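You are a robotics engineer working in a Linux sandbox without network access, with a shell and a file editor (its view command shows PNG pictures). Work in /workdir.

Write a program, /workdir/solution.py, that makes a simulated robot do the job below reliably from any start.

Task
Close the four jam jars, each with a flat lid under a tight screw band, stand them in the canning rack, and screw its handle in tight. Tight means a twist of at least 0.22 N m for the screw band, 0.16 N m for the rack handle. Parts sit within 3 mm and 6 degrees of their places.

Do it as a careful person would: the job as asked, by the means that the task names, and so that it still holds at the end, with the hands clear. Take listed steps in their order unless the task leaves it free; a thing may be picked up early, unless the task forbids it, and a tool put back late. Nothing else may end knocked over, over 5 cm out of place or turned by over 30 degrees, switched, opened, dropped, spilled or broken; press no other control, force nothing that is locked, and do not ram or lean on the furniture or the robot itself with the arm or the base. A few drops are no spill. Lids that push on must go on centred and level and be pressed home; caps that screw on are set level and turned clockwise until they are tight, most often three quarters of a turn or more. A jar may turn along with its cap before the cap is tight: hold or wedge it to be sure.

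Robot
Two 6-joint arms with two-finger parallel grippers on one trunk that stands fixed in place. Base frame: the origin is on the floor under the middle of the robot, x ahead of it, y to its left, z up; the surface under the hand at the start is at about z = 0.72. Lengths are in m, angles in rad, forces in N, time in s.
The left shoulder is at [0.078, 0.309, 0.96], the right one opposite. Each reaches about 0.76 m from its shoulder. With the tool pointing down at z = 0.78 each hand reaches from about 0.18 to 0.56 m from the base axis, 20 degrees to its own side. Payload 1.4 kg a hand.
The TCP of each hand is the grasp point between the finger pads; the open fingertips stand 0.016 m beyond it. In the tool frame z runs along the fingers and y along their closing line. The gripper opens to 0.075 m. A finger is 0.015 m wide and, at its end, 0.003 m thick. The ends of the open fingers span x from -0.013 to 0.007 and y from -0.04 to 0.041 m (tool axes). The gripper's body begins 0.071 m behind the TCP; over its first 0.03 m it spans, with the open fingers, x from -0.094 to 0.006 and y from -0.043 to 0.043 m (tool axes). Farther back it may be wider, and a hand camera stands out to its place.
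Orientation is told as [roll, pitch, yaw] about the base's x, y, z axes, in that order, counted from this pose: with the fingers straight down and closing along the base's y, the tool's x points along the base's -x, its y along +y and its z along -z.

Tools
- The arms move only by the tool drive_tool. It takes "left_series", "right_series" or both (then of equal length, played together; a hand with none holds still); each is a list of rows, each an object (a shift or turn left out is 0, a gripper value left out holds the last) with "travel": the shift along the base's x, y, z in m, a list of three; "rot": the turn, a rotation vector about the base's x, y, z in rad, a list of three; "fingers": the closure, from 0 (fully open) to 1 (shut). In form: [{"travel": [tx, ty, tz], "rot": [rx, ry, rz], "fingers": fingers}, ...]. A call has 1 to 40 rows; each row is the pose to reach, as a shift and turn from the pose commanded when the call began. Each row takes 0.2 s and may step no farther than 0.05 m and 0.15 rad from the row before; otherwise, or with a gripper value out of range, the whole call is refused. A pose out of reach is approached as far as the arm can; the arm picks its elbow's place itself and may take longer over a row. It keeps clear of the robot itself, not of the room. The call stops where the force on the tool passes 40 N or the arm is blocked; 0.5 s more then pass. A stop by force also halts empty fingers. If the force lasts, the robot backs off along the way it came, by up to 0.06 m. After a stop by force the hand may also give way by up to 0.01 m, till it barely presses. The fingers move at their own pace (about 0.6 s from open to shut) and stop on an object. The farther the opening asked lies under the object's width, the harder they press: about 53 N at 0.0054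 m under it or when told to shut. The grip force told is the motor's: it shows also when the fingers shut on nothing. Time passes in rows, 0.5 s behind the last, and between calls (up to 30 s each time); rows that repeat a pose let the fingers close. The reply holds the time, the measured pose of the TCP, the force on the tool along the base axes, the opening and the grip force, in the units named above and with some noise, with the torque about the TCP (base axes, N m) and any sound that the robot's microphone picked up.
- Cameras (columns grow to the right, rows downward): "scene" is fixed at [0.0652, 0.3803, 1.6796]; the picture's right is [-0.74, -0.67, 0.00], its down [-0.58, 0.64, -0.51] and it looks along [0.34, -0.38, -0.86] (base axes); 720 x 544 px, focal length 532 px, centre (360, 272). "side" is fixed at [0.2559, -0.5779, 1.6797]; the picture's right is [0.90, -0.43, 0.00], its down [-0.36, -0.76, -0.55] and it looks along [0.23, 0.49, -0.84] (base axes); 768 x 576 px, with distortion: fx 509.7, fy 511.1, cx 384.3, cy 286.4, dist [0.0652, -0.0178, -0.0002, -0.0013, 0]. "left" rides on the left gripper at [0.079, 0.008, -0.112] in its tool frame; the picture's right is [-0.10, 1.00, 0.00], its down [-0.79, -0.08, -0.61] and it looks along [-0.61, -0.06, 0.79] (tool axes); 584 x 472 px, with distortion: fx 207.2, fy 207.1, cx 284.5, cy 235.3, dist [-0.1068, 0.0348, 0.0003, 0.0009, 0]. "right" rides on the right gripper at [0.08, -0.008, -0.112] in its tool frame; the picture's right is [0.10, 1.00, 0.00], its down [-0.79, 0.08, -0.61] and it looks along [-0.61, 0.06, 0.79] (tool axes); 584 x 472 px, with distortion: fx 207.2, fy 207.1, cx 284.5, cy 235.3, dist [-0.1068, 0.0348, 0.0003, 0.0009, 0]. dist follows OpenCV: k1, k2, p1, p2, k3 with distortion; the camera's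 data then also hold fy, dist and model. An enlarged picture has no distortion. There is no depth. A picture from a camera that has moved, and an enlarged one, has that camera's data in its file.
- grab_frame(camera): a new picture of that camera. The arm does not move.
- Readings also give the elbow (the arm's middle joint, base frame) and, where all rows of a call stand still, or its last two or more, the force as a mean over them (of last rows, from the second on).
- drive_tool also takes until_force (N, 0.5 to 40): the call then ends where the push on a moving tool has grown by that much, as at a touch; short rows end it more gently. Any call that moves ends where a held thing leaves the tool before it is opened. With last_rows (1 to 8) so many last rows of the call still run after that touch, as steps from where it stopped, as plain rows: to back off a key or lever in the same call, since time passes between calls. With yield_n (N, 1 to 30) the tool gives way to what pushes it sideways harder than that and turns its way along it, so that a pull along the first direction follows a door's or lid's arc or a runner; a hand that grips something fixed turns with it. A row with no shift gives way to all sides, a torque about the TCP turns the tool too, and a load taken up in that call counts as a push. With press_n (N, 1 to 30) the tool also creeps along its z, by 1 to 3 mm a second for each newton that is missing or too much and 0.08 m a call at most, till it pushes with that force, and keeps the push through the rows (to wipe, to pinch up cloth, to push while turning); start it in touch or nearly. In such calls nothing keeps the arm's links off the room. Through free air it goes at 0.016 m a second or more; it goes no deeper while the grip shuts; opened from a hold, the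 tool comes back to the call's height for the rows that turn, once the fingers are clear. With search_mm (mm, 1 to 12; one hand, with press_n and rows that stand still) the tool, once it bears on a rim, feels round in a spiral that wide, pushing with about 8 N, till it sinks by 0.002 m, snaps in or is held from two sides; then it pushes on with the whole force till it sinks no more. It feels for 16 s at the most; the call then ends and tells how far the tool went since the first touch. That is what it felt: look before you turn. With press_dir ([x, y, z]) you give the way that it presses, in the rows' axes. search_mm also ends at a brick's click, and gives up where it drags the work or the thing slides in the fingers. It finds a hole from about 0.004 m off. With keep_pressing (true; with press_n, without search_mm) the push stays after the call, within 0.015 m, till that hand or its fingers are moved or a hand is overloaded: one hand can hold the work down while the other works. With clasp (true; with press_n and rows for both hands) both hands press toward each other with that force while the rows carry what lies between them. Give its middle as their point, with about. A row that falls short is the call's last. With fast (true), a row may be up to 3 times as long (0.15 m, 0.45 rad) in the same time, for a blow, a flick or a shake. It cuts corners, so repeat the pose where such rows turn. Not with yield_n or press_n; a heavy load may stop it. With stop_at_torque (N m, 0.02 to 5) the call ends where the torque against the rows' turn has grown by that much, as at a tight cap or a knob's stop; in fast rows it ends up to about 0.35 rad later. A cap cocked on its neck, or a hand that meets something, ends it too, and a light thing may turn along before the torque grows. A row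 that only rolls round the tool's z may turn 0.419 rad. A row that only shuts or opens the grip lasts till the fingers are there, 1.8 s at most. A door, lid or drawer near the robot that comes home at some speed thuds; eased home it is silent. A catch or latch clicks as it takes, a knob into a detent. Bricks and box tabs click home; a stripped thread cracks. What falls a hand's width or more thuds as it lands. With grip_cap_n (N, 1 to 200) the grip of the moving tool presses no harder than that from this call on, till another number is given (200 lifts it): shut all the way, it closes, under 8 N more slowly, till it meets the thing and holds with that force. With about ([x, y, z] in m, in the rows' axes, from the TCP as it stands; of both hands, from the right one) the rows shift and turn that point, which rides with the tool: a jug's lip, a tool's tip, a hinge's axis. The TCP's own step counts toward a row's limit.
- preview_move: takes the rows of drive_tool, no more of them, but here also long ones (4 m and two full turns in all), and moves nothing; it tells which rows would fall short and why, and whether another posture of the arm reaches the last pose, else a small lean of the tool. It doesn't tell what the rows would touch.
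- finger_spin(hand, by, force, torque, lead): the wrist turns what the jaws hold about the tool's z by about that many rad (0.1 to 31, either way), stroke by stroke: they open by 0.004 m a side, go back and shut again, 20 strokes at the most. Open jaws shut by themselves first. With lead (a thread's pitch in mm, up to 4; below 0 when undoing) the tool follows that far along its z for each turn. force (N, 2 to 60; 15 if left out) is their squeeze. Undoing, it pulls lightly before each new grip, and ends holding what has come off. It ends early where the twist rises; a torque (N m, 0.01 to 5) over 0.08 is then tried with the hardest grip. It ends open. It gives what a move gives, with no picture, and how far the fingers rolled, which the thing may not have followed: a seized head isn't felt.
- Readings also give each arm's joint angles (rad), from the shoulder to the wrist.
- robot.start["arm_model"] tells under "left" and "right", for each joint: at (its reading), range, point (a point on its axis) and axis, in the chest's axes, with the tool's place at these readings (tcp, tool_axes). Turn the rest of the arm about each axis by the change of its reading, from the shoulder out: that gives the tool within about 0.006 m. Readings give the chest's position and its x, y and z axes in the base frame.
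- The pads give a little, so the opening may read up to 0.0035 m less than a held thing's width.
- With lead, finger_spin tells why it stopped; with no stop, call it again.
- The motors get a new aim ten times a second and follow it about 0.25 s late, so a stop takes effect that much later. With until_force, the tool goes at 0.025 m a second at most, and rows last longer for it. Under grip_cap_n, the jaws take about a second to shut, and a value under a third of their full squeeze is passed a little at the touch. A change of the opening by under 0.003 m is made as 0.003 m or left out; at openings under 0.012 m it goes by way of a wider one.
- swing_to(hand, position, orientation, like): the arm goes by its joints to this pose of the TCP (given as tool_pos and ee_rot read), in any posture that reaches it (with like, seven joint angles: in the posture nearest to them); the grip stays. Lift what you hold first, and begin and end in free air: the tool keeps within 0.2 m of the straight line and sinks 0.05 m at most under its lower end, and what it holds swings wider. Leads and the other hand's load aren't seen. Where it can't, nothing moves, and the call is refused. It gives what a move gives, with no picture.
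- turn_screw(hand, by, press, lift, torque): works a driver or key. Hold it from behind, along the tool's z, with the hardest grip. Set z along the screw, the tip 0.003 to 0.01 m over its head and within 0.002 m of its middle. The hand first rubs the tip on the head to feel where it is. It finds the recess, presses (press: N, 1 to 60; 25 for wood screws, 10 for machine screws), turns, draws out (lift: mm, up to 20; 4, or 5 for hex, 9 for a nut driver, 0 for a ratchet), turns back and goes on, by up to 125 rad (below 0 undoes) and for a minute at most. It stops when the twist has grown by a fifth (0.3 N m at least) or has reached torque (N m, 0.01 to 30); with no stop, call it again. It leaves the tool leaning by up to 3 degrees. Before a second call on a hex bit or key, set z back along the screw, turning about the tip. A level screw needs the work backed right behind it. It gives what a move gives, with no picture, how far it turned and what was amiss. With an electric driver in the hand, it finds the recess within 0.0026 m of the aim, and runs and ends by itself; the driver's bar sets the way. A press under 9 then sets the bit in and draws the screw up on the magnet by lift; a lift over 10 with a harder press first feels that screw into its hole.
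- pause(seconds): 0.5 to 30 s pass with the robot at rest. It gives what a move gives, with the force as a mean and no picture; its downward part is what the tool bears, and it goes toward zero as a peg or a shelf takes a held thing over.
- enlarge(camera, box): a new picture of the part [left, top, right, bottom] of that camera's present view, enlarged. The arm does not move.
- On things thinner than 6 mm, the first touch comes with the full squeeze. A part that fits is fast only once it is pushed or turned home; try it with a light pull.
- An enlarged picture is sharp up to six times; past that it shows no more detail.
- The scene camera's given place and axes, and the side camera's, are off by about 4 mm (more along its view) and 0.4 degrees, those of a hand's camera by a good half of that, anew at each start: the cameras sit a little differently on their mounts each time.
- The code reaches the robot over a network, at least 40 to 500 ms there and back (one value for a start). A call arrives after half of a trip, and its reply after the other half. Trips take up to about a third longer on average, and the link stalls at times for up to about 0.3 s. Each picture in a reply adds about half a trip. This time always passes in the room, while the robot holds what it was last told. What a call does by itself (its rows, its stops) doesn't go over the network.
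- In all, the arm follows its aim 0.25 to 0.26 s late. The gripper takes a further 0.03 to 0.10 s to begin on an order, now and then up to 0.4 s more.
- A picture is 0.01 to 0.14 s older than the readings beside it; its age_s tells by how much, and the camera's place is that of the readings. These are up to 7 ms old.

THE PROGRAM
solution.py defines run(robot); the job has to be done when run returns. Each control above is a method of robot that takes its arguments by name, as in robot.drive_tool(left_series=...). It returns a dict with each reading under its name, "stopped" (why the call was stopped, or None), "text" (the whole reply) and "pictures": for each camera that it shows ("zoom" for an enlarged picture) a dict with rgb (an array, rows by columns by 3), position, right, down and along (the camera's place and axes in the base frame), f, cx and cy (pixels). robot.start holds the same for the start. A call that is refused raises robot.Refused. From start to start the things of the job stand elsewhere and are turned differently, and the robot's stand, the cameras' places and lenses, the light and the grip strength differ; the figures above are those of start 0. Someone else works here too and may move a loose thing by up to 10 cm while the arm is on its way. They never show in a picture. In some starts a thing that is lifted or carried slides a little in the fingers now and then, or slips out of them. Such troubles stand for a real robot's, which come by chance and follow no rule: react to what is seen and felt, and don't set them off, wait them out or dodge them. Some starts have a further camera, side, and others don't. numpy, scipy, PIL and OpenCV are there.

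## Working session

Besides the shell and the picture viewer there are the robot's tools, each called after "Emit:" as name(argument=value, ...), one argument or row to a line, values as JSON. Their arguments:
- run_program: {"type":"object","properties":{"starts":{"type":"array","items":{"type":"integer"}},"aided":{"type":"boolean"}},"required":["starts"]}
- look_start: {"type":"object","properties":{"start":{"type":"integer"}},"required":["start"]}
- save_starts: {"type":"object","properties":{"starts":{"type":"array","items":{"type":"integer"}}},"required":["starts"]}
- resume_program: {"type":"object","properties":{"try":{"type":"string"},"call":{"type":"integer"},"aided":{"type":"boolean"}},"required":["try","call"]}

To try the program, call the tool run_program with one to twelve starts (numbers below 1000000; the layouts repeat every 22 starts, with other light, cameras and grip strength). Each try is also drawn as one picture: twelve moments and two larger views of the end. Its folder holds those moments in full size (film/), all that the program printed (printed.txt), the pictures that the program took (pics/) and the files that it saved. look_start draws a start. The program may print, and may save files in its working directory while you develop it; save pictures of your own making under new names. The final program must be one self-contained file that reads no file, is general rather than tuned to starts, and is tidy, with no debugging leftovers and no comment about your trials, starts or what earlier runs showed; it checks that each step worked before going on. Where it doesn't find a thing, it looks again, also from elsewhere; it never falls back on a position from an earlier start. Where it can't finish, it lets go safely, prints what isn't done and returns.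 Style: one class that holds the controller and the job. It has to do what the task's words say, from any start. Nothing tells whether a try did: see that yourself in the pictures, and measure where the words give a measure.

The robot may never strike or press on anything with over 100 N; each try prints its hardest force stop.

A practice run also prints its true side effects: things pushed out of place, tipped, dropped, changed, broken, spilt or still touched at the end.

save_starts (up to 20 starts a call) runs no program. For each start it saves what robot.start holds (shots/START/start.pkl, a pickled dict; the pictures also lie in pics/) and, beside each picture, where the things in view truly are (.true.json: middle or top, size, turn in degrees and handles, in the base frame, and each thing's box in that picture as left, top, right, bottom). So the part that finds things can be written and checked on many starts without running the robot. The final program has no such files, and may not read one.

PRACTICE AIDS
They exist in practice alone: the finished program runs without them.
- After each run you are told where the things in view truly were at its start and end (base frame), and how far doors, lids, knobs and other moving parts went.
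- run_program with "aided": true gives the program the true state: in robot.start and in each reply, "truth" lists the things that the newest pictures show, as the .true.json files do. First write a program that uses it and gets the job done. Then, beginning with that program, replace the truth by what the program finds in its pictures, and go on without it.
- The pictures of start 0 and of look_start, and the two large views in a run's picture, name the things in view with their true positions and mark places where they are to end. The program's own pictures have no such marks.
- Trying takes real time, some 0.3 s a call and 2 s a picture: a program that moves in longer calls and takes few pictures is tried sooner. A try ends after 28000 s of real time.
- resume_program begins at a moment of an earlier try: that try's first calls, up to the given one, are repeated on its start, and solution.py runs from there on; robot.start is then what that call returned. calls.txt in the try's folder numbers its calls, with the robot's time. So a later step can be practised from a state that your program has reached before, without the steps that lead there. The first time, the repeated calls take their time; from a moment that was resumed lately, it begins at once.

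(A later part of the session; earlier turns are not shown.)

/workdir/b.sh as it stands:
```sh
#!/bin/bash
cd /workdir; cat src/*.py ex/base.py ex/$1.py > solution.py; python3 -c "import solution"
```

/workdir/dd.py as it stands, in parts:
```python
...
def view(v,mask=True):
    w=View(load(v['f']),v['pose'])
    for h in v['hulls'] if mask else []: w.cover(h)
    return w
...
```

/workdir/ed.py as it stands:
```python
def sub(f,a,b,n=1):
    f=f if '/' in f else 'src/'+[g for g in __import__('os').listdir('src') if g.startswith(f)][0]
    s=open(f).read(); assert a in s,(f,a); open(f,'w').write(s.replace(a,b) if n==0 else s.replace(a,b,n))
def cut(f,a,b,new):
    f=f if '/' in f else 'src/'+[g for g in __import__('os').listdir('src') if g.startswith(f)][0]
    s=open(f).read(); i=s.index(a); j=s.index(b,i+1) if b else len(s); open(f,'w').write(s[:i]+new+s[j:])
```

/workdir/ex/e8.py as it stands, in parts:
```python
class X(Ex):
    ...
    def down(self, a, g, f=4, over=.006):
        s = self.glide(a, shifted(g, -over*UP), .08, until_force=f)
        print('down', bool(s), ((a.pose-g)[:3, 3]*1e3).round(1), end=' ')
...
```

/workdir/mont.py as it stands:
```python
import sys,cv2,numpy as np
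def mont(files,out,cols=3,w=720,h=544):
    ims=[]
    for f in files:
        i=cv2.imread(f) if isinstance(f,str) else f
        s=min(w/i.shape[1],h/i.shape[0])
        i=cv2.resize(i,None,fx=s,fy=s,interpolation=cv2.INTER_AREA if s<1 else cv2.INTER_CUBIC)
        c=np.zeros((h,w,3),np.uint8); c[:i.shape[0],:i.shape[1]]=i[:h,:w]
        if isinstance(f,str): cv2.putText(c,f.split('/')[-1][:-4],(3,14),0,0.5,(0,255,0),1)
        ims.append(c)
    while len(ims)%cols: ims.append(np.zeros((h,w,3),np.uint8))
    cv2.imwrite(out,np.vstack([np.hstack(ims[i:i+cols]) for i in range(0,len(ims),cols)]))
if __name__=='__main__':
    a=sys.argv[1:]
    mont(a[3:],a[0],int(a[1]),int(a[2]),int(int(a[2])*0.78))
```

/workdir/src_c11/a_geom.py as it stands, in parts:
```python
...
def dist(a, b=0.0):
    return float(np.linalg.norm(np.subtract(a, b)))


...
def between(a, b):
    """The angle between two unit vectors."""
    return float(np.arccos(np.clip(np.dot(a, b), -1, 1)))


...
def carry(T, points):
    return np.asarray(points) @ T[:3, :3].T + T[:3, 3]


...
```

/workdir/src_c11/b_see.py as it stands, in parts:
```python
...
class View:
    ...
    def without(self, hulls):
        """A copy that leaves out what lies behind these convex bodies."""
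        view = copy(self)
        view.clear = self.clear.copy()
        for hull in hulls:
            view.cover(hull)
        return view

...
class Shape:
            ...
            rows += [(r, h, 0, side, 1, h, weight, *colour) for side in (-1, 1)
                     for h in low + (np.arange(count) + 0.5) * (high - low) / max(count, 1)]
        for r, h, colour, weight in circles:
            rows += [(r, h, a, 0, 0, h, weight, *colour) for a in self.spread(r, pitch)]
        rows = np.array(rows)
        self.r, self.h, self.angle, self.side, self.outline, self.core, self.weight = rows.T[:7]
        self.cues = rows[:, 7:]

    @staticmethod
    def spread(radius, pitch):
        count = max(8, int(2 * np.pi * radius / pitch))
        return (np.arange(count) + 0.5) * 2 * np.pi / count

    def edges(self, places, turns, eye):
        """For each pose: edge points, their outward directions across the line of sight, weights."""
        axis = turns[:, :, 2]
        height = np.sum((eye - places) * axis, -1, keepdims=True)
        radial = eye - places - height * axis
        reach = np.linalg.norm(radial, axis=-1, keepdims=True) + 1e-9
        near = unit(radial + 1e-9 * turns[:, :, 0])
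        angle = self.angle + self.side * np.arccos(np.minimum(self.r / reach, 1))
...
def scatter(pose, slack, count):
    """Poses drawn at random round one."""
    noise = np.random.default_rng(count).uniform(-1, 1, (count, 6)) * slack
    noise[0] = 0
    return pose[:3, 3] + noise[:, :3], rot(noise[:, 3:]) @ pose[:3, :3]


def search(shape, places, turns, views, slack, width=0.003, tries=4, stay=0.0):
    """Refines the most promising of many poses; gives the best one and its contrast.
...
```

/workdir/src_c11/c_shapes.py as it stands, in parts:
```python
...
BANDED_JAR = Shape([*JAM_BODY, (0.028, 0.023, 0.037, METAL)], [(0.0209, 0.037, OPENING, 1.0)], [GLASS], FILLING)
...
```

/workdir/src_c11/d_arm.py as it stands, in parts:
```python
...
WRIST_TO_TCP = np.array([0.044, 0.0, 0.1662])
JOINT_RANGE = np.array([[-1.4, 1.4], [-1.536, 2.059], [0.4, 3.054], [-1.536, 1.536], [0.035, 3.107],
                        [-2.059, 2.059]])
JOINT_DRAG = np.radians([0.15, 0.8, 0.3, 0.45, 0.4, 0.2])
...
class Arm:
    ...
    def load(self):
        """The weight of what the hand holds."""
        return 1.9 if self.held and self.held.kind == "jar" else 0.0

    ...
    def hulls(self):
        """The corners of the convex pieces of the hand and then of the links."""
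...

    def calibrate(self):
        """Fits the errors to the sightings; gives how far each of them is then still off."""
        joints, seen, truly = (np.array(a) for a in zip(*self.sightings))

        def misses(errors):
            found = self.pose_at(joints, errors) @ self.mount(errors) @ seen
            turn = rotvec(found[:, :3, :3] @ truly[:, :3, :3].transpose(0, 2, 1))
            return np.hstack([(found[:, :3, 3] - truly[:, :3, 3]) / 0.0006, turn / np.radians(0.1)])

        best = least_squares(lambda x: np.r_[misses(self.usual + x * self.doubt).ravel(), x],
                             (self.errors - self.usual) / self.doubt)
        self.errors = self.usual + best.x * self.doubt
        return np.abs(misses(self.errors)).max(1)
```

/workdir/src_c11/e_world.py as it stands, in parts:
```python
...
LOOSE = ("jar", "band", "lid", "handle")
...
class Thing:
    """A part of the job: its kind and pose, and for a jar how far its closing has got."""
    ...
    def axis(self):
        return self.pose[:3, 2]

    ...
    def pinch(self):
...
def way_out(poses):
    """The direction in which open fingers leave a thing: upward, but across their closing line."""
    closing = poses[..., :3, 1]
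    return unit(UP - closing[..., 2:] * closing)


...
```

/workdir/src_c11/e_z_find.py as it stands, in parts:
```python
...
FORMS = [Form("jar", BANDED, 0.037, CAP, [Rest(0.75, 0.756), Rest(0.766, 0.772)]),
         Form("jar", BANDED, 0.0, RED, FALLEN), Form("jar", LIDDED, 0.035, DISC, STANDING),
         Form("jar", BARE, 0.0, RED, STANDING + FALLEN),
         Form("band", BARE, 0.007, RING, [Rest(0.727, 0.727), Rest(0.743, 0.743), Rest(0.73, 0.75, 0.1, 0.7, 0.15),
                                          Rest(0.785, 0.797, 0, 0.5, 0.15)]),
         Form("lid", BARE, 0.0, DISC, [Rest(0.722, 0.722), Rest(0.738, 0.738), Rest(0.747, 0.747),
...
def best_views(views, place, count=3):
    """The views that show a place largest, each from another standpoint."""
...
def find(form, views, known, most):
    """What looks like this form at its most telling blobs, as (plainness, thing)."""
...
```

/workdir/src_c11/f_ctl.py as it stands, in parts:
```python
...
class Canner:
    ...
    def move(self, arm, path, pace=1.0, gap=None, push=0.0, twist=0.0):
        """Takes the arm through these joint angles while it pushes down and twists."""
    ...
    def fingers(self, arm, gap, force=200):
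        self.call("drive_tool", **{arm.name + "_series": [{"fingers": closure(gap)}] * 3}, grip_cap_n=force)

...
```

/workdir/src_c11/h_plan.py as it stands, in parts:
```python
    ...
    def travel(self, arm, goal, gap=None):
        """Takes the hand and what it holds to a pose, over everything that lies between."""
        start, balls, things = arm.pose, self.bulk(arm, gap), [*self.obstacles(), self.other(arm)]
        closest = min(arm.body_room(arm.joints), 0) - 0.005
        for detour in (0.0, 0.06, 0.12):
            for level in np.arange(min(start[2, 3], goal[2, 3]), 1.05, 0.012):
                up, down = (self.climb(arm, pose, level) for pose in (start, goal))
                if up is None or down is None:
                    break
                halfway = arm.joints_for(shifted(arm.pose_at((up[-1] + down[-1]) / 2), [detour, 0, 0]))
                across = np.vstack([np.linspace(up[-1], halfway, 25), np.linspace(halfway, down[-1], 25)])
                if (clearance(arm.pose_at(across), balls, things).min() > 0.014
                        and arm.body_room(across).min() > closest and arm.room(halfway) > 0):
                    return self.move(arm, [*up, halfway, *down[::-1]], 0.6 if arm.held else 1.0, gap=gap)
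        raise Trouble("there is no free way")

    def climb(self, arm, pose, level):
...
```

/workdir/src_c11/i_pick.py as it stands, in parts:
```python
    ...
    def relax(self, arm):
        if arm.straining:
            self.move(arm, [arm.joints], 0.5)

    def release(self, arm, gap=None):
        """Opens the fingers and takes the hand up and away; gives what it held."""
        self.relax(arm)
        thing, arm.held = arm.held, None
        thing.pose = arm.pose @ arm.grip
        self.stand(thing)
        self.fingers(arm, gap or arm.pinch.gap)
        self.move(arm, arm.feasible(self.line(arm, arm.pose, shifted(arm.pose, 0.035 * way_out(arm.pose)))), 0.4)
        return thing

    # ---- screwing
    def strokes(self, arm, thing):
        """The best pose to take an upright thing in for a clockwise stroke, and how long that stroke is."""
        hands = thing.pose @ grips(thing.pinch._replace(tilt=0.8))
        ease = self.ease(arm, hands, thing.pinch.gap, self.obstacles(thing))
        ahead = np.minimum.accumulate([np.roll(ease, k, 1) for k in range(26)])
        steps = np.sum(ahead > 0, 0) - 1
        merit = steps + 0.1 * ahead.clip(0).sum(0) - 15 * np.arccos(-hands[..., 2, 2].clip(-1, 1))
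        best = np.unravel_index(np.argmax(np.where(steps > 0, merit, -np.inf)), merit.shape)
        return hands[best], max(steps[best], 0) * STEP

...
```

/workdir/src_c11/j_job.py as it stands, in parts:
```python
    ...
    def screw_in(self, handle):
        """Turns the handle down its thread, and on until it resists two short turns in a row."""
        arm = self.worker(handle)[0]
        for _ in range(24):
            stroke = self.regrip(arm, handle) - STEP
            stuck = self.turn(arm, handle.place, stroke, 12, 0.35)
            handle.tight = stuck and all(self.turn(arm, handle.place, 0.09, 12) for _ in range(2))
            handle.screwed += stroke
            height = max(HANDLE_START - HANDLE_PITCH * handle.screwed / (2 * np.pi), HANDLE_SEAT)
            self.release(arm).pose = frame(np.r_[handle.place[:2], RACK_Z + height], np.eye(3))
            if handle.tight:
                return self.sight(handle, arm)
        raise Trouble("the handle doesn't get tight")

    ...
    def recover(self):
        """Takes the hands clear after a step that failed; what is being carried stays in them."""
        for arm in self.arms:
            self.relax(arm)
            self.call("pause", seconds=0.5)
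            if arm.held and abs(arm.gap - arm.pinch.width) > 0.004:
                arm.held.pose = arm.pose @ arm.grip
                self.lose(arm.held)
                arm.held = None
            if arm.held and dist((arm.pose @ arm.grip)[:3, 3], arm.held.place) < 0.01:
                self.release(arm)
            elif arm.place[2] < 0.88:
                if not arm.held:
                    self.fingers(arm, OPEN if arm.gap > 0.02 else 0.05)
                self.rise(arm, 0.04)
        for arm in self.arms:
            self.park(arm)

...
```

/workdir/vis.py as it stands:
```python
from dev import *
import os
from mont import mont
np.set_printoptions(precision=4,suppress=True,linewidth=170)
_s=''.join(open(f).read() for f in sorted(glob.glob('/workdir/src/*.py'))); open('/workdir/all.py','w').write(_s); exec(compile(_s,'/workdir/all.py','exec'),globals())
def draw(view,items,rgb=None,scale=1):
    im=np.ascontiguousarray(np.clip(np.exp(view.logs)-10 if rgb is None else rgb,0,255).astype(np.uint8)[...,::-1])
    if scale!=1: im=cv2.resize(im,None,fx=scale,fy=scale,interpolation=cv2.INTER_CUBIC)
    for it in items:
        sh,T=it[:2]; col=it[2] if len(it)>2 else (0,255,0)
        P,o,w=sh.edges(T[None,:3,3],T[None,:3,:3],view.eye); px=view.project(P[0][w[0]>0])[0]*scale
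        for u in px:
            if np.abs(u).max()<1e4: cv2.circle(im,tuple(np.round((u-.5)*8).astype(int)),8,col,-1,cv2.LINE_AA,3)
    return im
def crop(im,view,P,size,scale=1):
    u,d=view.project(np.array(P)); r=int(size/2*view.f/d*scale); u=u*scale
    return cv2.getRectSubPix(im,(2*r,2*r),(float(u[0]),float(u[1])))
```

```bash
cd /workdir && ls runs | tail -14; grep -n '!!' runs/032_*/log.txt | cut -c1-170; tail -42 runs/032_start144/log.txt | cut -c1-170
```

```text
031_start125
031_start130
032_start134
032_start135
032_start136
032_start137
032_start140
032_start144
032_start145
032_start146
032_start148
032_start149
032_start150
032_start153
runs/032_start134/log.txt:204:764 !! the hand fell short of its pose @screw_in/regrip/take/travel
runs/032_start134/log.txt:210:788 !! the hand doesn't get to the handle @screw_in/regrip/take/grasp/grasp
runs/032_start134/log.txt:218:831 !! the hand fell short of its pose @screw_in/release/relax
runs/032_start135/log.txt:178:616 !! no handle is within reach @mount/fetch
runs/032_start135/log.txt:182:629 !! no handle is within reach @mount/fetch
runs/032_start135/log.txt:191:671 !! the hand fell short of its pose @mount/insert/insert/hover/guide
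runs/032_start136/log.txt:15:110 !! the jar isn't where it was @bench/fetch/take
runs/032_start137/log.txt:157:560 !! stopped in row 6 (left hand): the held thing left  @rack_jar/bring/travel
runs/032_start137/log.txt:165:599 !! stopped in row 31 (left hand): the held thing left @bench/put/bring/travel
runs/032_start137/log.txt:171:635 !! the jar isn't where it was @bench/fetch/take
runs/032_start137/log.txt:176:677 !! the jar isn't where it should be @bench/fetch/take/sight/sight
runs/032_start137/log.txt:180:714 !! a jar isn't seen @steps_left
runs/032_start137/log.txt:184:745 !! a jar isn't seen @steps_left
runs/032_start137/log.txt:188:776 !! a jar isn't seen @steps_left
runs/032_start137/log.txt:192:808 !! a jar isn't seen @steps_left
runs/032_start145/log.txt:149:589 !! stopped in row 8 (left hand): the held thing left  @screw_on/tighten/travel
runs/032_start146/log.txt:17:108 !! stopped in row 7 (left hand): the held thing left  @bench/put/bring/travel
runs/032_start148/log.txt:233:889 !! the hand fell short of its pose @screw_in/release
runs/032_start149/log.txt:25:130 !! the jar isn't where it was @bench/fetch/take
runs/032_start149/log.txt:37:163 !! stopped in row 27 (right hand): the held thing lef @bench/put/bring/travel
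runs/032_start149/log.txt:55:250 !! the hand doesn't get to the band @cover/fetch/take/grasp/grasp
runs/032_start149/log.txt:147:590 !! a jar isn't seen @steps_left
runs/032_start149/log.txt:150:624 !! a jar isn't seen @steps_left
runs/032_start149/log.txt:153:656 !! a jar isn't seen @steps_left
runs/032_start149/log.txt:156:687 !! a jar isn't seen @steps_left
runs/032_start149/log.txt:159:719 !! a jar isn't seen @steps_left
runs/032_start149/log.txt:162:750 !! a jar isn't seen @steps_left
runs/032_start149/log.txt:165:781 !! a jar isn't seen @steps_left
runs/032_start149/log.txt:168:812 !! a jar isn't seen @steps_left
788    grasp right handle [ 0.589 -0.113  0.786] gap 30.8 lean 44 to axis 45
795    turn 112 False tilt 45 0.3 0.8 1.3 0.7 1.1 0.8 T 0.01
800    sight handle  2.7 v1 moved 0.2 -0.3 -0.1  err -0.8 -4.2 -0.6 | rack 0.0 0.0 -49.0
803    grasp right handle [ 0.589 -0.113  0.785] gap 30.8 lean 45 to axis 45
810    turn 112 False tilt 45 0.0 1.1 1.2 0.5 0.7 0.7 T 0.06
815    sight handle  2.7 v1 moved 0.3 0.3 -0.1  err -0.6 -3.9 0.1 | rack 0.0 0.0 -48.0
817    grasp right handle [ 0.589 -0.113  0.785] gap 30.8 lean 45 to axis 45
824    turn 112 False tilt 45 0.5 0.7 1.0 0.5 1.1 0.8 T 0.02
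829    sight handle  2.8 v1 moved -0.3 0.3 -0.2  err -0.8 -3.6 -0.3 | rack 0.0 0.0 -48.0
831    grasp right handle [ 0.589 -0.113  0.785] gap 30.8 lean 45 to axis 45
838    turn 112 False tilt 45 0.2 1.1 1.0 1.1 0.6 0.7 T 0.02
843    sight handle  2.8 v1 moved 0.4 0.9 -0.0  err -0.4 -2.7 -0.5 | rack 0.0 0.0 -48.0
846    grasp right handle [ 0.59  -0.112  0.784] gap 30.8 lean 45 to axis 45
853    turn 112 False tilt 45 0.7 1.1 0.9 0.4 0.8 0.8 T 0.01
858    sight handle  2.7 v1 moved 0.4 0.1 -0.1  err -1.0 -2.6 0.1 | rack 0.0 0.0 -47.0
862    grasp right handle [ 0.59  -0.112  0.784] gap 30.8 lean 45 to axis 45
869    turn 112 False tilt 45 0.4 0.6 1.0 0.7 0.8 0.9 T 0.00
874    sight handle  2.6 v1 moved 0.6 -0.1 0.3  err -0.4 -2.8 0.2 | rack 0.0 0.0 -47.0
876    grasp right handle [ 0.591 -0.112  0.784] gap 30.8 lean 45 to axis 45
883    turn 112 False tilt 45 0.7 0.7 0.7 1.1 1.1 0.9 T 0.10
888    sight handle  2.5 v1 moved -0.2 -0.1 0.2  err -0.5 -2.9 -0.3 | rack 0.0 0.0 -47.0
890    grasp right handle [ 0.59  -0.112  0.784] gap 30.8 lean 45 to axis 45
897    turn 112 False tilt 45 0.7 0.6 0.8 1.0 0.9 0.8 T 0.00
902    sight handle  2.5 v1 moved 0.4 0.3 0.3  err -1.1 -2.6 0.6 | rack 0.0 0.0 -46.0
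907    grasp right handle [ 0.591 -0.112  0.784] gap 30.8 lean 45 to axis 45
914    turn 112 True tilt 46 0.8 1.1 1.1 1.4 1.8 3.6 T 0.43
916    turn 5 True tilt 44 3.3 T 0.67
918    turn 5 True tilt 44 3.5 T 0.69
922    sight handle  2.6 v1 moved 3.9 12.7 0.1  err -2.3 1.1 0.1 | rack 0.0 0.0 -46.0
932 survey 5 views 1s missing [0, 0, 0, 0]
932     old jar 2 [ 0.561 -0.053  0.756] err -27.8 -15.1 -1.7 | lid -1.0 0.0 33.0 | band 0.0 0.0 30.0
932 step 2220.8 [3, 3, 3, 3]
934    sight jar 2 1.8 v1 moved 27.7 15.0 -0.0 cap 31.1 err -0.0 -0.1 -1.7 | lid -1.0 0.0 33.0 | band 0.0 0.0 30.0
936    sight jar 2 1.6 v1 moved 1.4 -0.1 0.3 cap 31.1 err 1.3 -0.2 -1.4 | lid -1.0 0.0 33.0 | band 0.0 0.0 30.0
944    settle 7 2.3 [ 0.59 -0.03  0.79]
945    grasp left jar [ 0.59  -0.038  0.757] gap 55.2 lean 45 to axis 45
947    grip jar 2 1.2 slid -0.3 -0.8 2.5 0.7deg err 0.5 -2.4 -1.6 tilt 2/2 | lid 0.0 -1.0 33.0 t2 | band 1.0 -1.0 30.0 t2
948    sight rack  1.8 v1 moved -7.1 7.3 0.6  err 0.1 -0.3
955    settle 6 0.6 [ 0.57 -0.03  0.83]
956    insert 33.1 28.2 29.5 31.2 33.3 33.7 35.6 23.1
960    sight jar 2 1.3 v1 moved -0.1 1.0 -0.2 cap 30.1 err 0.4 -0.0 -1.2 | lid -1.0 0.0 33.0 | band 0.0 0.0 30.0
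968 survey 3 views 0s missing [0, 0, 0, 0]
```

```bash
cd /workdir && export OMP_NUM_THREADS=1 && python3 - <<'E'
from ed import *
sub('d_arm','''    @staticmethod
    def room(q):
        """How far joint angles stay from the nearest end of their ranges."""
        return np.minimum(q - JOINT_RANGE[:, 0], JOINT_RANGE[:, 1] - q).min(-1)
''','''    def room(self, q):
        """How far the joints truly stay from the nearest end of their ranges at these readings."""
        q = q + self.errors[:6]
        return np.minimum(q - JOINT_RANGE[:, 0], JOINT_RANGE[:, 1] - q).min(-1)
''')
sub('d_arm','[0.4, 3.054]','[0.48, 3.054]')
sub('d_arm','''    def calibrate(self):''','''    def rebase(self):
        """Corrects the tracked command with the hand in free air: the joints are then never far from it."""
        rest = self.joints + self.bend
        self.command = np.clip(self.command, rest - 2 * JOINT_DRAG, rest + 2 * JOINT_DRAG)

    def calibrate(self):''')
sub('h_plan','''                    return self.move(arm, [*up, halfway, *down[::-1]], 0.6 if arm.held else 1.0, gap=gap)
''','''                    self.move(arm, [*up, halfway, *down[::-1]], 0.6 if arm.held else 1.0, gap=gap)
                    return arm.rebase()
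''')
sub('i_pick','''        if arm.straining:
            self.move(arm, [arm.joints], 0.5)
''','''        if arm.straining:
            with suppress(Trouble):
                self.move(arm, [arm.joints], 0.5)
''')
sub('i_pick','''way_out(arm.pose)))), 0.4)
        return thing''','''way_out(arm.pose)))), 0.4)
        arm.rebase()
        return thing''')
sub('i_pick','steps + 0.1 * ahead.clip(0).sum(0)','steps + 0.25 * ahead.clip(0).sum(0)')
sub('j_job','''            if arm.held and dist((arm.pose @ arm.grip)[:3, 3], arm.held.place) < 0.01:
''','''            if arm.held and dist(((arm.pose @ arm.grip)[:3, 3] - arm.held.place) / [0.025, 0.025, 0.008]) < 1:
''')
sub('j_job','stroke, 12, 0.35)','stroke, 12, 0.25)')
E
python3 t73.py 032_start134 1 755 790 2>&1 | head -50; cat t73.py
```

```text
755 drive q [ 0.478  1.062  0.815  1.113  1.566 -0.141] cmd [ 0.485  1.138  0.877  1.087  1.499 -0.513] p [ 0.498 -0.084  0.824] F [-4. -3. 13.] 31  
756 drive q [0.464 1.063 0.808 1.121 1.614 0.227] cmd [ 0.47   1.149  0.857  1.079  1.554 -0.138] p [ 0.498 -0.083  0.825] F [-2. -2.  9.] 31  
757 drive q [0.448 1.059 0.815 1.143 1.656 0.606] cmd [0.453 1.106 0.876 1.08  1.611 0.235] p [ 0.497 -0.082  0.825] F [-4. -2.  7.] 31  
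758 drive q [0.436 1.049 0.832 1.163 1.677 0.887] cmd [0.438 1.079 0.905 1.091 1.664 0.61 ] p [ 0.498 -0.082  0.825] F [-0.  0.  9.] 31  
759 drive q [0.43  1.032 0.868 1.184 1.693 1.183] cmd [0.429 1.063 0.935 1.105 1.696 0.896] p [ 0.497 -0.082  0.824] F [-3. -1.  8.] 31  
760 drive q [0.424 1.017 0.894 1.208 1.7   1.471] cmd [0.423 1.044 0.971 1.124 1.719 1.185] p [ 0.498 -0.082  0.824] F [2. 1. 9.] 31  
761 drive q [0.424 1.045 0.824 1.258 1.698 1.471] cmd [0.42  1.024 1.009 1.147 1.73  1.478] p [ 0.501 -0.081  0.829] F [ 4.  2. -1.] 31  
762 drive q [0.425 1.045 0.824 1.268 1.7   1.47 ] cmd [0.419 0.99  0.898 1.212 1.7   1.471] p [ 0.499 -0.082  0.83 ] F [-1. -0. -0.] 56  
763 drive q [0.429 1.161 0.471 1.475 1.7   1.47 ] cmd [0.419 0.99  0.898 1.212 1.7   1.471] p [ 0.515 -0.074  0.861] F [ 2.  1. -0.] 56  
764 drive q [0.428 1.165 0.428 1.461 1.7   1.47 ] cmd [0.428 1.085 0.63  1.428 1.699 1.47 ] p [ 0.525 -0.069  0.87 ] F [-5. -3. -1.] 56 429, 1.164, 0.0, 0.428, 1.461, 1.7, 1.47] right_elbow: [0.299, -0.191, 1.0641] right hand out of reach, approached as far as the arm can: row 1 (row 1: joint 4 at its end (1 is at the shoulder); short by 0.013 m and 0.035 rad) right joints  
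765 pause q [0.428 1.164 0.428 1.46  1.7   1.47 ] cmd [0.428 1.165 0.428 1.461 1.7   1.47 ] p [ 0.525 -0.069  0.87 ] F [-3. -2. -0.] 56  
766 pause q [0.429 1.164 0.428 1.46  1.7   1.47 ] cmd [0.428 1.165 0.428 1.461 1.7   1.47 ] p [ 0.525 -0.069  0.87 ] F [-3. -1.  0.] 56  
767 drive q [0.429 1.172 0.455 1.471 1.7   1.47 ] cmd [0.428 1.165 0.428 1.461 1.7   1.47 ] p [ 0.517 -0.073  0.86 ] F [ 2.  1. -0.] 75  
768 drive q [0.425 0.921 0.81  1.459 1.7   1.47 ] cmd [0.428 1.165 0.428 1.461 1.7   1.47 ] p [ 0.47  -0.094  0.892] F [-1. -0. -0.] 75  
769 drive q [-1.222  0.129  1.799  1.168  1.677 -0.019] cmd [0.421 0.897 0.805 1.392 1.699 1.467] p [ 0.141 -0.559  0.947] F [ 1. -3.  1.] 75  
773 drive q [ 0.236  0.686  1.253  1.136  1.501 -1.326] cmd [-1.21   0.113  1.794  1.182  1.615 -0.   ] p [ 0.494 -0.233  0.886] F [-2. -1.  0.] 56  
774 drive q [ 0.519  0.803  1.138  1.112  1.459 -1.569] cmd [-1.21   0.113  1.794  1.182  1.615 -0.   ] p [ 0.487 -0.092  0.863] F [-5. -2. -0.] 56  
776 drive q [ 0.513  0.812  1.182  1.078  1.456 -1.566] cmd [ 0.515  0.951  0.874  1.277  1.446 -1.577] p [ 0.483 -0.095  0.848] F [-6. -3. 11.] 55  
777 drive q [ 0.515  0.773  1.255  1.005  1.456 -1.564] cmd [ 0.505  1.001  0.985  1.151  1.441 -1.578] p [ 0.483 -0.095  0.846] F [-5. -2.  8.] 55  
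778 drive q [ 0.514  0.768  1.325  0.889  1.457 -1.566] cmd [ 0.507  0.939  1.091  1.083  1.442 -1.573] p [ 0.49  -0.091  0.833] F [-2. -1. -0.] 56  
779 drive q [ 0.513  0.734  1.399  0.794  1.457 -1.566] cmd [ 0.507  0.898  1.167  1.006  1.442 -1.571] p [ 0.493 -0.089  0.831] F [-2. -1.  0.] 56  
780 drive q [ 0.513  0.698  1.471  0.717  1.456 -1.566] cmd [ 0.507  0.841  1.273  0.893  1.443 -1.571] p [ 0.493 -0.09   0.831] F [-1. -1. -0.] 56  
781 drive q [ 0.514  0.667  1.518  0.663  1.456 -1.566] cmd [ 0.507  0.795  1.36   0.801  1.443 -1.571] p [ 0.494 -0.089  0.834] F [-1. -0.  0.] 56  
782 drive q [ 0.514  0.641  1.572  0.613  1.456 -1.566] cmd [ 0.507  0.759  1.43   0.727  1.443 -1.571] p [ 0.491 -0.091  0.834] F [-1. -1. -1.] 56  
783 drive q [ 0.513  0.618  1.595  0.579  1.456 -1.566] cmd [ 0.507  0.735  1.479  0.673  1.443 -1.571] p [ 0.494 -0.089  0.84 ] F [-2. -0.  1.] 56  
784 drive q [ 0.513  0.598  1.629  0.535  1.454 -1.567] cmd [ 0.507  0.713  1.523  0.624  1.443 -1.571] p [ 0.495 -0.088  0.842] F [-1. -0.  0.] 56  
785 drive q [ 0.514  0.582  1.655  0.499  1.456 -1.567] cmd [ 0.507  0.699  1.553  0.59   1.443 -1.571] p [ 0.496 -0.088  0.844] F [ 0. -0.  1.] 56  
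786 drive q [ 0.514  0.571  1.677  0.468  1.456 -1.567] cmd [ 0.506  0.682  1.589  0.547  1.443 -1.571] p [ 0.496 -0.087  0.845] F [-2. -1.  0.] 56  
787 drive q [ 0.512  0.559  1.695  0.439  1.454 -1.567] cmd [ 0.506  0.668  1.619  0.511  1.443 -1.571] p [ 0.498 -0.087  0.847] F [-2. -0.  0.] 56  
788 drive q [ 0.512  0.547  1.717  0.408  1.454 -1.567] cmd [ 0.506  0.658  1.643  0.481  1.443 -1.571] p [ 0.499 -0.086  0.849] F [-1.  0.  0.] 56  
789 pause q [ 0.512  0.547  1.716  0.408  1.454 -1.567] cmd [ 0.506  0.647  1.666  0.451  1.443 -1.571] p [ 0.499 -0.086  0.849] F [-2. -1.  1.] 56  
790 pause q [ 0.512  0.547  1.716  0.408  1.454 -1.567] cmd [ 0.506  0.647  1.666  0.451  1.443 -1.571] p [ 0.499 -0.086  0.849] F [-1. -1.  0.] 56  
import pickle,sys,glob,numpy as np
from solution import *
np.set_printoptions(precision=3,suppress=True,linewidth=200)
r,k,a,b=sys.argv[1],int(sys.argv[2]),int(sys.argv[3]),int(sys.argv[4])
for c,arg,st,text,A,n in pickle.load(open(glob.glob('runs/*'+r)[-1]+'/state.pkl','rb'))['log']:
    if a<=n<=b:
        q,P,F,T,g,cmd=A[k]; print(n,c[:5],'q',q,'cmd',cmd,'p',P[:3,3],'F',F.round(0),'%.0f'%(g*1e3),(text[max(0,text.find('out of reach')-90):text.find('out of reach')+150].replace('\n',' ') if 'out of reach' in text else ''), st or '')
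```

```bash
cd /workdir && export OMP_NUM_THREADS=1 && python3 - <<'E'
from ed import *
sub('i_pick','''way_out(arm.pose)))), 0.4)
        arm.rebase()
''','''way_out(arm.pose)))), 0.4)
''')
sub('i_pick','''        self.fingers(arm, gap or arm.pinch.gap)
''','''        self.fingers(arm, gap or arm.pinch.gap)
        arm.rebase()
''')
E
./b.sh go; sed -n 80,200p mock.py; (python3 mock.py 0 2 4 6 8 10 12 14 16 18 20 > m1.txt 2>&1 &  python3 mock.py 1 3 5 7 9 11 13 15 17 19 21 > m2.txt 2>&1; wait; cut -c1-250 m1.txt m2.txt)
```

```text
    def grasp(s,arm,th,hand):
        e=endwise(inverse(th.pose)@hand); s.robot.width=th.pinch.length if e else th.pinch.width; super().grasp(arm,th,hand)
        if s.V: print(arm.name[0],th.kind+'END'*int(e),th.place.round(2),'lean%.0f'%np.degrees(between(hand[:3,2],-UP)),end='; ')
    def tighten(s,*a): s.robot.width=.055; super().tighten(*a)
    V=False
if __name__=='__main__':
    import os,time; os.chdir('/workdir'); M.V='v' in sys.argv; M.edge='e' in sys.argv
    for n in [a for a in sys.argv[1:] if a.isdigit()]: t0=time.time(); m=Mock(int(n)); c=M(m); print('== mock',n,c.work(),'calls',m.n,'clock',round(m.clock),'cpu %d'%(time.time()-t0),flush=True)
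right gauge [(90, 34, 0.34), (170, 32, 0.33)] stroke 180 == mock 0 [] calls 444 clock 1235 cpu 10
right gauge [(101, 34, 0.27), (173, 34, 0.29)] stroke 172 == mock 2 [] calls 445 clock 1239 cpu 11
left gauge [(-70, 32, 0.31), (-148, 34, 0.31)] stroke 180 == mock 4 [] calls 461 clock 1290 cpu 16
right gauge [(146, 32, 0.34), (74, 34, 0.34)] stroke 180 == mock 6 [] calls 435 clock 1215 cpu 8
right gauge [(84, 41, 0.35), (107, 35, 0.35)] stroke 180 == mock 8 [] calls 429 clock 1181 cpu 8
right gauge [(76, 32, 0.3), (145, 32, 0.32)] stroke 180 == mock 10 [] calls 433 clock 1213 cpu 8
right gauge [(95, 33, 0.35), (142, 32, 0.31)] stroke 105 == mock 12 [] calls 437 clock 1240 cpu 11
right gauge [(146, 34, 0.3), (69, 33, 0.34)] stroke 180 == mock 14 [] calls 454 clock 1273 cpu 13
right gauge [(176, 32, 0.31), (101, 32, 0.34)] stroke 120 == mock 16 [] calls 445 clock 1242 cpu 12
right gauge [(82, 36, 0.36), (137, 33, 0.33)] stroke 180 == mock 18 [] calls 432 clock 1199 cpu 8
right gauge [(83, 35, 0.33), (147, 33, 0.33)] stroke 180 == mock 20 [] calls 434 clock 1198 cpu 8
right gauge [(84, 35, 0.35), (99, 33, 0.33)] stroke 180 == mock 1 [] calls 423 clock 1168 cpu 8
right gauge [(88, 32, 0.27), (173, 33, 0.3)] stroke 180 == mock 3 [] calls 427 clock 1173 cpu 8
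right gauge [(106, 35, 0.33), (179, 32, 0.3)] stroke 97 == mock 5 [] calls 430 clock 1214 cpu 11
right gauge [(88, 32, 0.35), (166, 37, 0.26)] stroke 180 == mock 7 [] calls 437 clock 1204 cpu 8
right gauge [(93, 32, 0.33), (166, 33, 0.31)] stroke 180 == mock 9 [] calls 426 clock 1165 cpu 8
right gauge [(99, 38, 0.32), (88, 34, 0.34)] stroke 165 == mock 11 [] calls 437 clock 1208 cpu 8
right gauge [(105, 33, 0.35), (68, 42, 0.32)] stroke 180 == mock 13 [] calls 430 clock 1197 cpu 8
right gauge [] stroke 112 == mock 15 [] calls 421 clock 1164 cpu 8
right gauge [(108, 32, 0.32), (178, 33, 0.35)] stroke 105 == mock 17 [] calls 447 clock 1258 cpu 15
right gauge [(180, 32, 0.29), (103, 33, 0.33)] stroke 135 == mock 19 [] calls 417 clock 1131 cpu 8
right gauge [(76, 35, 0.28), (154, 31, 0.28)] stroke 180 == mock 21 [] calls 443 clock 1233 cpu 11
```

```bash
cd /workdir && export OMP_NUM_THREADS=1 && sed -n 153,200p runs/032_start137/log.txt | cut -c1-200; cat sh.py dd.py; cat t74.py
```

```text
550 step 1325.9 [3, 3, 3, 3]
554    sight jar 2 1.7 v1 moved -0.7 -1.5 -0.2 cap 30.0 err 1.1 1.7 -0.9 | lid 0.0 0.0 33.0 | band 0.0 0.0 30.0
559    grasp left jar [0.278 0.13  0.752] gap 55.5 lean 45 to axis 45
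560    stop stopped in row 6 (left hand): the held thing left the tool; the comman
560 !! stopped in row 6 (left hand): the held thing left  @rack_jar/bring/travel
594 survey 13 views 107s missing [0, 1, 1, 0]
594     old handle  [ 0.42  -0.214  0.75 ] err -6.2 5.6 1.5 tilt 88/84
594     new jar  [0.213 0.09  0.747] err 4.0 4.6 -0.7 tilt 90/90
594 step 1490.3 [3, 3, 3, 0]
596    sight jar  1.4 v1 moved -0.6 0.5 0.1  err 3.4 5.1 -0.5 tilt 90/90
598    grasp left jar [0.213 0.091 0.747] gap 54.7 lean 37 to axis 53
599    stop stopped in row 31 (left hand): the held thing left the tool; the comma
599 !! stopped in row 31 (left hand): the held thing left @bench/put/bring/travel
633 survey 13 views 68s missing [0, 1, 1, 0]
633     old handle  [ 0.42  -0.214  0.75 ] err -6.2 5.6 1.5 tilt 88/84
633     new jar  [0.367 0.12  0.748] err 4.5 1.2 0.5 tilt 93/90
633 step 1657.0 [3, 3, 3, 0]
635    sight jar  1.3 v1 moved -1.5 0.9 -1.6  err 3.0 2.2 -1.1 tilt 90/90
635 !! the jar isn't where it was @bench/fetch/take
673 survey 15 views 26s missing [0, 1, 1, 0]
673     old handle  [ 0.42  -0.214  0.75 ] err -6.2 5.6 1.5 tilt 88/84
673 step 1801.7 [3, 3, 3, 0]
677    sight jar  0.0 v2 moved 0.0 0.0 0.0  err 3.0 2.2 -1.1 tilt 90/90
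677 !! the jar isn't where it should be @bench/fetch/take/sight/sight
714 survey 13 views 45s missing [1, 1, 1, 0]
714     old handle  [ 0.42  -0.214  0.75 ] err -6.2 5.6 1.5 tilt 88/84
714 step 1936.2 [3, 3, 3]
714 !! a jar isn't seen @steps_left
745 survey 13 views 80s missing [1, 1, 1, 0]
745     old handle  [ 0.42  -0.214  0.75 ] err -6.2 5.6 1.5 tilt 88/84
745 step 2068.8 [3, 3, 3]
745 !! a jar isn't seen @steps_left
776 survey 13 views 81s missing [1, 1, 1, 0]
776     old handle  [ 0.42  -0.214  0.75 ] err -6.2 5.6 1.5 tilt 88/84
776 step 2203.0 [3, 3, 3]
776 !! a jar isn't seen @steps_left
808 survey 13 views 65s missing [1, 1, 1, 0]
808     old handle  [ 0.42  -0.214  0.75 ] err -6.2 5.6 1.5 tilt 88/84
808 step 2342.1 [3, 3, 3]
808 !! a jar isn't seen @steps_left
# sh.py RUN call... : overlays of the records ending at these calls
import sys
from dd import *
def masked(d,v):
    w=view(v); p=d['found'][:3,3]
    return w.without(carry(P,h) for k,s,P in d['others'] if k not in('rack','board') and (d['kind']=='rack' or dist(w.eye,P[:3,3])<dist(w.eye,p)) for h in Thing(k,P,s).hulls())
def thing(d,pose):
    th=Thing(d['kind'],pose,d['stage']); th.cap=d['cap']; return th
def tile(d,v,size=360,zoom=.13):
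    w=masked(d,v); th=thing(d,d['found']); sh,l,h=th.mark(); P=shifted(th.pose,h*th.axis); rgb=(np.exp(w.logs)-10)*(.45+.55*w.clear[...,None])
    im=cv2.resize(crop(draw(w,[(sh,P)],rgb),w,P[:3,3],zoom),(size,size),interpolation=cv2.INTER_AREA)
    cv2.putText(im,'%s %s %.2f'%(d['id'][4:].split(':')[0],d['end'],judge(sh,P,[w])/l),(3,14),0,.5,(0,255,255),1); return im
if __name__=='__main__':
    ims=[]
    for a in sys.argv[1:]:
        if not a.isdigit() or '_' in a: D=data(a); continue
        ims+=[tile(d,v) for d in D if d['end']==int(a) for v in d['views']]
    mont(ims,'v/a.png',min(4,len(ims)),360,360)
from vis import *
def data(r):
    r=glob.glob('/workdir/runs/*'+r)[-1]; D=pickle.load(open(r+'/data.pkl','rb')); fs=sorted(glob.glob(r+'/pics/*_zoom.json'),key=lambda f:int(f.split('/')[-1].split('_')[0]))
    if fs and int(fs[0].split('/')[-1].split('_')[0])>60 and len(fs)>max(v['index'] for d in D for v in d['views'])+1: fs=fs[1:]
    for i,d in enumerate(D):
        if 'views' not in d: d['views']=[dict(index=d['index'],pose=d['pose'],name='hand',hulls=[carry(d['tool'],h) for h in hand_hulls(d['gap'])[:3]])]
        for v in d['views']: v['f']=fs[v['index']][:-5]
        d['end']=d.get('call'); d['id']=r.split('/')[-1].replace('_start','/')+':%d'%i; d['call']=d['views'] and int(d['views'][0]['f'].split('/')[-1].split('_')[0])
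    return D
def view(v,mask=True):
    w=View(load(v['f']),v['pose'])
    for h in v['hulls'] if mask else []: w.cover(h)
    return w
def near(d,k,p): return min([t for t in d['T'] if k in t['name'] and 'board' not in t['name']],key=lambda t:dist(t['centre'],p))
# all records in which a closed jar truly lies
from sh import *
R=[]
for r in sorted(glob.glob('runs/029_*')+glob.glob('runs/032_*')):
    for d in data(r[5:]):
        J=[t for t in d['T'] if 'jam jar' in t['name'] and 'board' not in t['name'] and 60<t['tilt']<120 and t['centre'][2]>.7]
        for t in J:
            B=[b for b in d['T'] if 'band' in b['name'] and abs(dist(b['centre'],t['centre'])-.031)<.004 and abs(b['tilt']-t['tilt'])<3]
            if not B or not(d['tag']=='survey' or d['tag']=='sight' and d['kind']=='jar' and dist(d['found'][:3,3],t['centre'])<.03): continue
            P=frame(t['centre'],align(UP,unit(np.subtract(B[0]['centre'],t['centre']))))
            if d['tag']=='survey' and len(d['views'])<5: continue
            if sum(x[0]==r and dist(x[2][:3,3],P[:3,3])<.01 and x[3]==d['tag'] for x in R)<2: R.append((r,d['end'],P,d['tag'],d['views'],d['others']))
pickle.dump(R,open('lying.pkl','wb')); print(len(R))
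```

```bash
cd /workdir && export OMP_NUM_THREADS=1 && python3 sh.py 032_start137 596 635 677 && cat vis.py | head -40
```

```text
from dev import *
import os
from mont import mont
np.set_printoptions(precision=4,suppress=True,linewidth=170)
_s=''.join(open(f).read() for f in sorted(glob.glob('/workdir/src/*.py'))); open('/workdir/all.py','w').write(_s); exec(compile(_s,'/workdir/all.py','exec'),globals())
def draw(view,items,rgb=None,scale=1):
    im=np.ascontiguousarray(np.clip(np.exp(view.logs)-10 if rgb is None else rgb,0,255).astype(np.uint8)[...,::-1])
    if scale!=1: im=cv2.resize(im,None,fx=scale,fy=scale,interpolation=cv2.INTER_CUBIC)
    for it in items:
        sh,T=it[:2]; col=it[2] if len(it)>2 else (0,255,0)
        P,o,w=sh.edges(T[None,:3,3],T[None,:3,:3],view.eye); px=view.project(P[0][w[0]>0])[0]*scale
        for u in px:
            if np.abs(u).max()<1e4: cv2.circle(im,tuple(np.round((u-.5)*8).astype(int)),8,col,-1,cv2.LINE_AA,3)
    return im
def crop(im,view,P,size,scale=1):
    u,d=view.project(np.array(P)); r=int(size/2*view.f/d*scale); u=u*scale
    return cv2.getRectSubPix(im,(2*r,2*r),(float(u[0]),float(u[1])))
```

View /workdir/v/a.png

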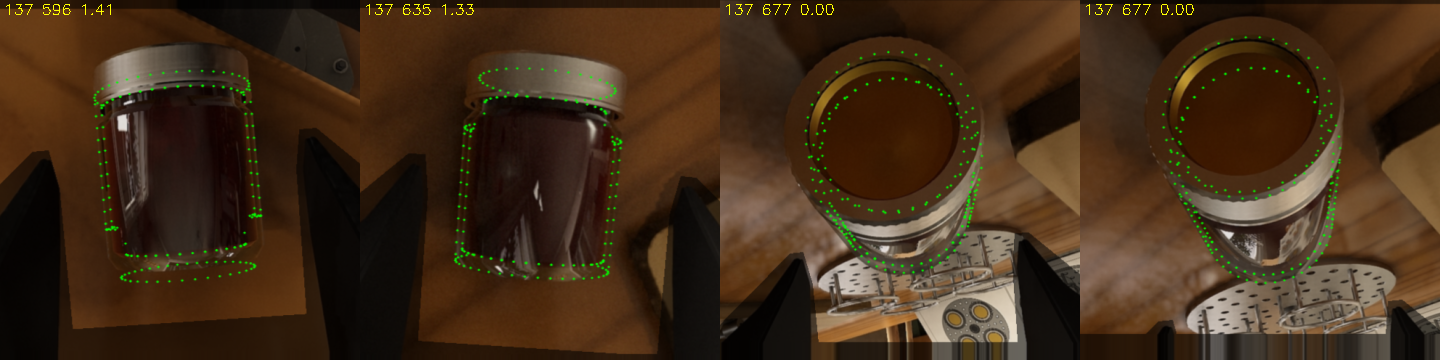

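```bash
cd /workdir && export OMP_NUM_THREADS=1 && cat > t76.py <<'E'
# banded-jar finder on recorded surveys with a lying closed jar
from sh import *
import sys,time
k=0
for r,c,P,tag,V,O in pickle.load(open('lying.pkl','rb')):
    if tag!='survey': continue
    k+=1
    if k%2!=int(sys.argv[1]): continue
    known=[Thing(k_,Q,s) for k_,s,Q in O if dist(Q[:3,3],P[:3,3])>.03 or k_ not in LOOSE]
    V=[view(v).without(carry(t.pose,h) for t in known if t.kind in LOOSE for h in t.hulls()) for v in V]
    B=best_views(V,P[:3,3]); sl=np.array([.007,.007,.0005,1e-4,1e-4,.1])
    true=search(BANDED_JAR,*scatter(P,sl*1.3,200),B,sl)[1]/.32 if B else 0
    t0=time.time(); s=''
    for n in (5,len(V)) if len(V)>5 else (len(V),):
        F=sorted(find(FORMS[1],V[:n],known,4),key=first,reverse=True)
        s+=' || v%d '%n+' | '.join('%.2f %s'%(p,'OK' if dist(t.place,P[:3,3])<.012 and t.axis@P[:3,2]>.95 else 'flip' if dist(t.place,P[:3,3])<.02 and t.axis@P[:3,2]<-.9 else 'd%.0f,a%.0f'%(1e3*dist(t.place,P[:3,3]),np.degrees(between(t.axis,P[:3,2])))) for p,t in F[:2])
    print(r[5:].replace('_start','/'),c,P[:3,3].round(2),'nv%d true %.2f'%(len(B),true),s,'%ds'%(time.time()-t0),flush=True)
E
python3 t76.py 0 > m1.txt 2>&1 & python3 t76.py 1 > m2.txt 2>&1; wait; sort m1.txt m2.txt
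```

```text
029/114 1253 [0.3  0.26 0.75] nv3 true 1.78  || v5 1.44 OK | 0.35 d34,a84 || v9 1.68 OK | 0.35 d34,a84 24s
029/114 1291 [0.3  0.26 0.75] nv3 true 1.67  || v5 0.89 OK | 0.21 d42,a79 || v13 1.57 OK | 0.94 flip 37s
029/114 272 [0.27 0.21 0.75] nv0 true 0.00  || v5 0.34 d446,a155 | 0.03 d443,a170 6s
029/114 314 [0.27 0.21 0.75] nv3 true 1.74  || v5 0.68 OK | 0.19 d437,a150 || v15 1.64 OK | -0.01 d416,a169 24s
029/114 376 [0.26 0.21 0.75] nv2 true 1.43  || v5 0.90 d46,a176 | 0.05 d405,a168 || v15 0.90 d46,a176 | -0.06 d63,a170 28s
029/114 672 [0.23 0.19 0.75] nv2 true 1.95  || v5 1.86 OK | 0.21 d430,a143 || v11 1.86 OK | 0.01 d125,a172 23s
029/114 727 [0.4  0.28 0.76] nv2 true 1.89  || v5 1.19 d22,a4 | 1.15 d21,a2 || v15 1.19 d22,a4 | 1.15 d21,a2 31s
029/127 865 [0.3  0.19 0.75] nv3 true 1.73  || v5 1.61 OK | -0.29 d324,a48 8s
029/127 947 [0.33 0.01 0.75] nv3 true 1.83  || v5 1.73 OK | -0.51 d184,a64 12s
029/127 985 [0.33 0.01 0.75] nv3 true 1.74  || v5 1.65 OK | -0.53 d204,a130 || v13 1.64 OK | -0.53 d204,a130 21s
029/129 584 [ 0.35 -0.32  0.75] nv3 true 1.71  || v5 1.62 OK | 0.16 d454,a90 13s
032/137 594 [0.22 0.09 0.75] nv2 true 1.05  || v5 0.87 OK | -0.00 d836,a117 || v13 0.87 OK | 0.15 d801,a90 22s
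032/137 633 [0.37 0.12 0.75] nv3 true 1.74  || v5 1.21 OK | 0.10 d777,a121 || v13 1.64 OK | 0.10 d777,a121 22s
032/137 673 [0.37 0.12 0.75] nv3 true 1.54  || v5 1.45 OK | 0.12 d138,a157 || v15 1.46 OK | 0.12 d138,a157 23s
032/145 603 [0.28 0.21 0.75] nv1 true 1.61  || v5 1.51 OK | 0.45 d951,a90 6s
```

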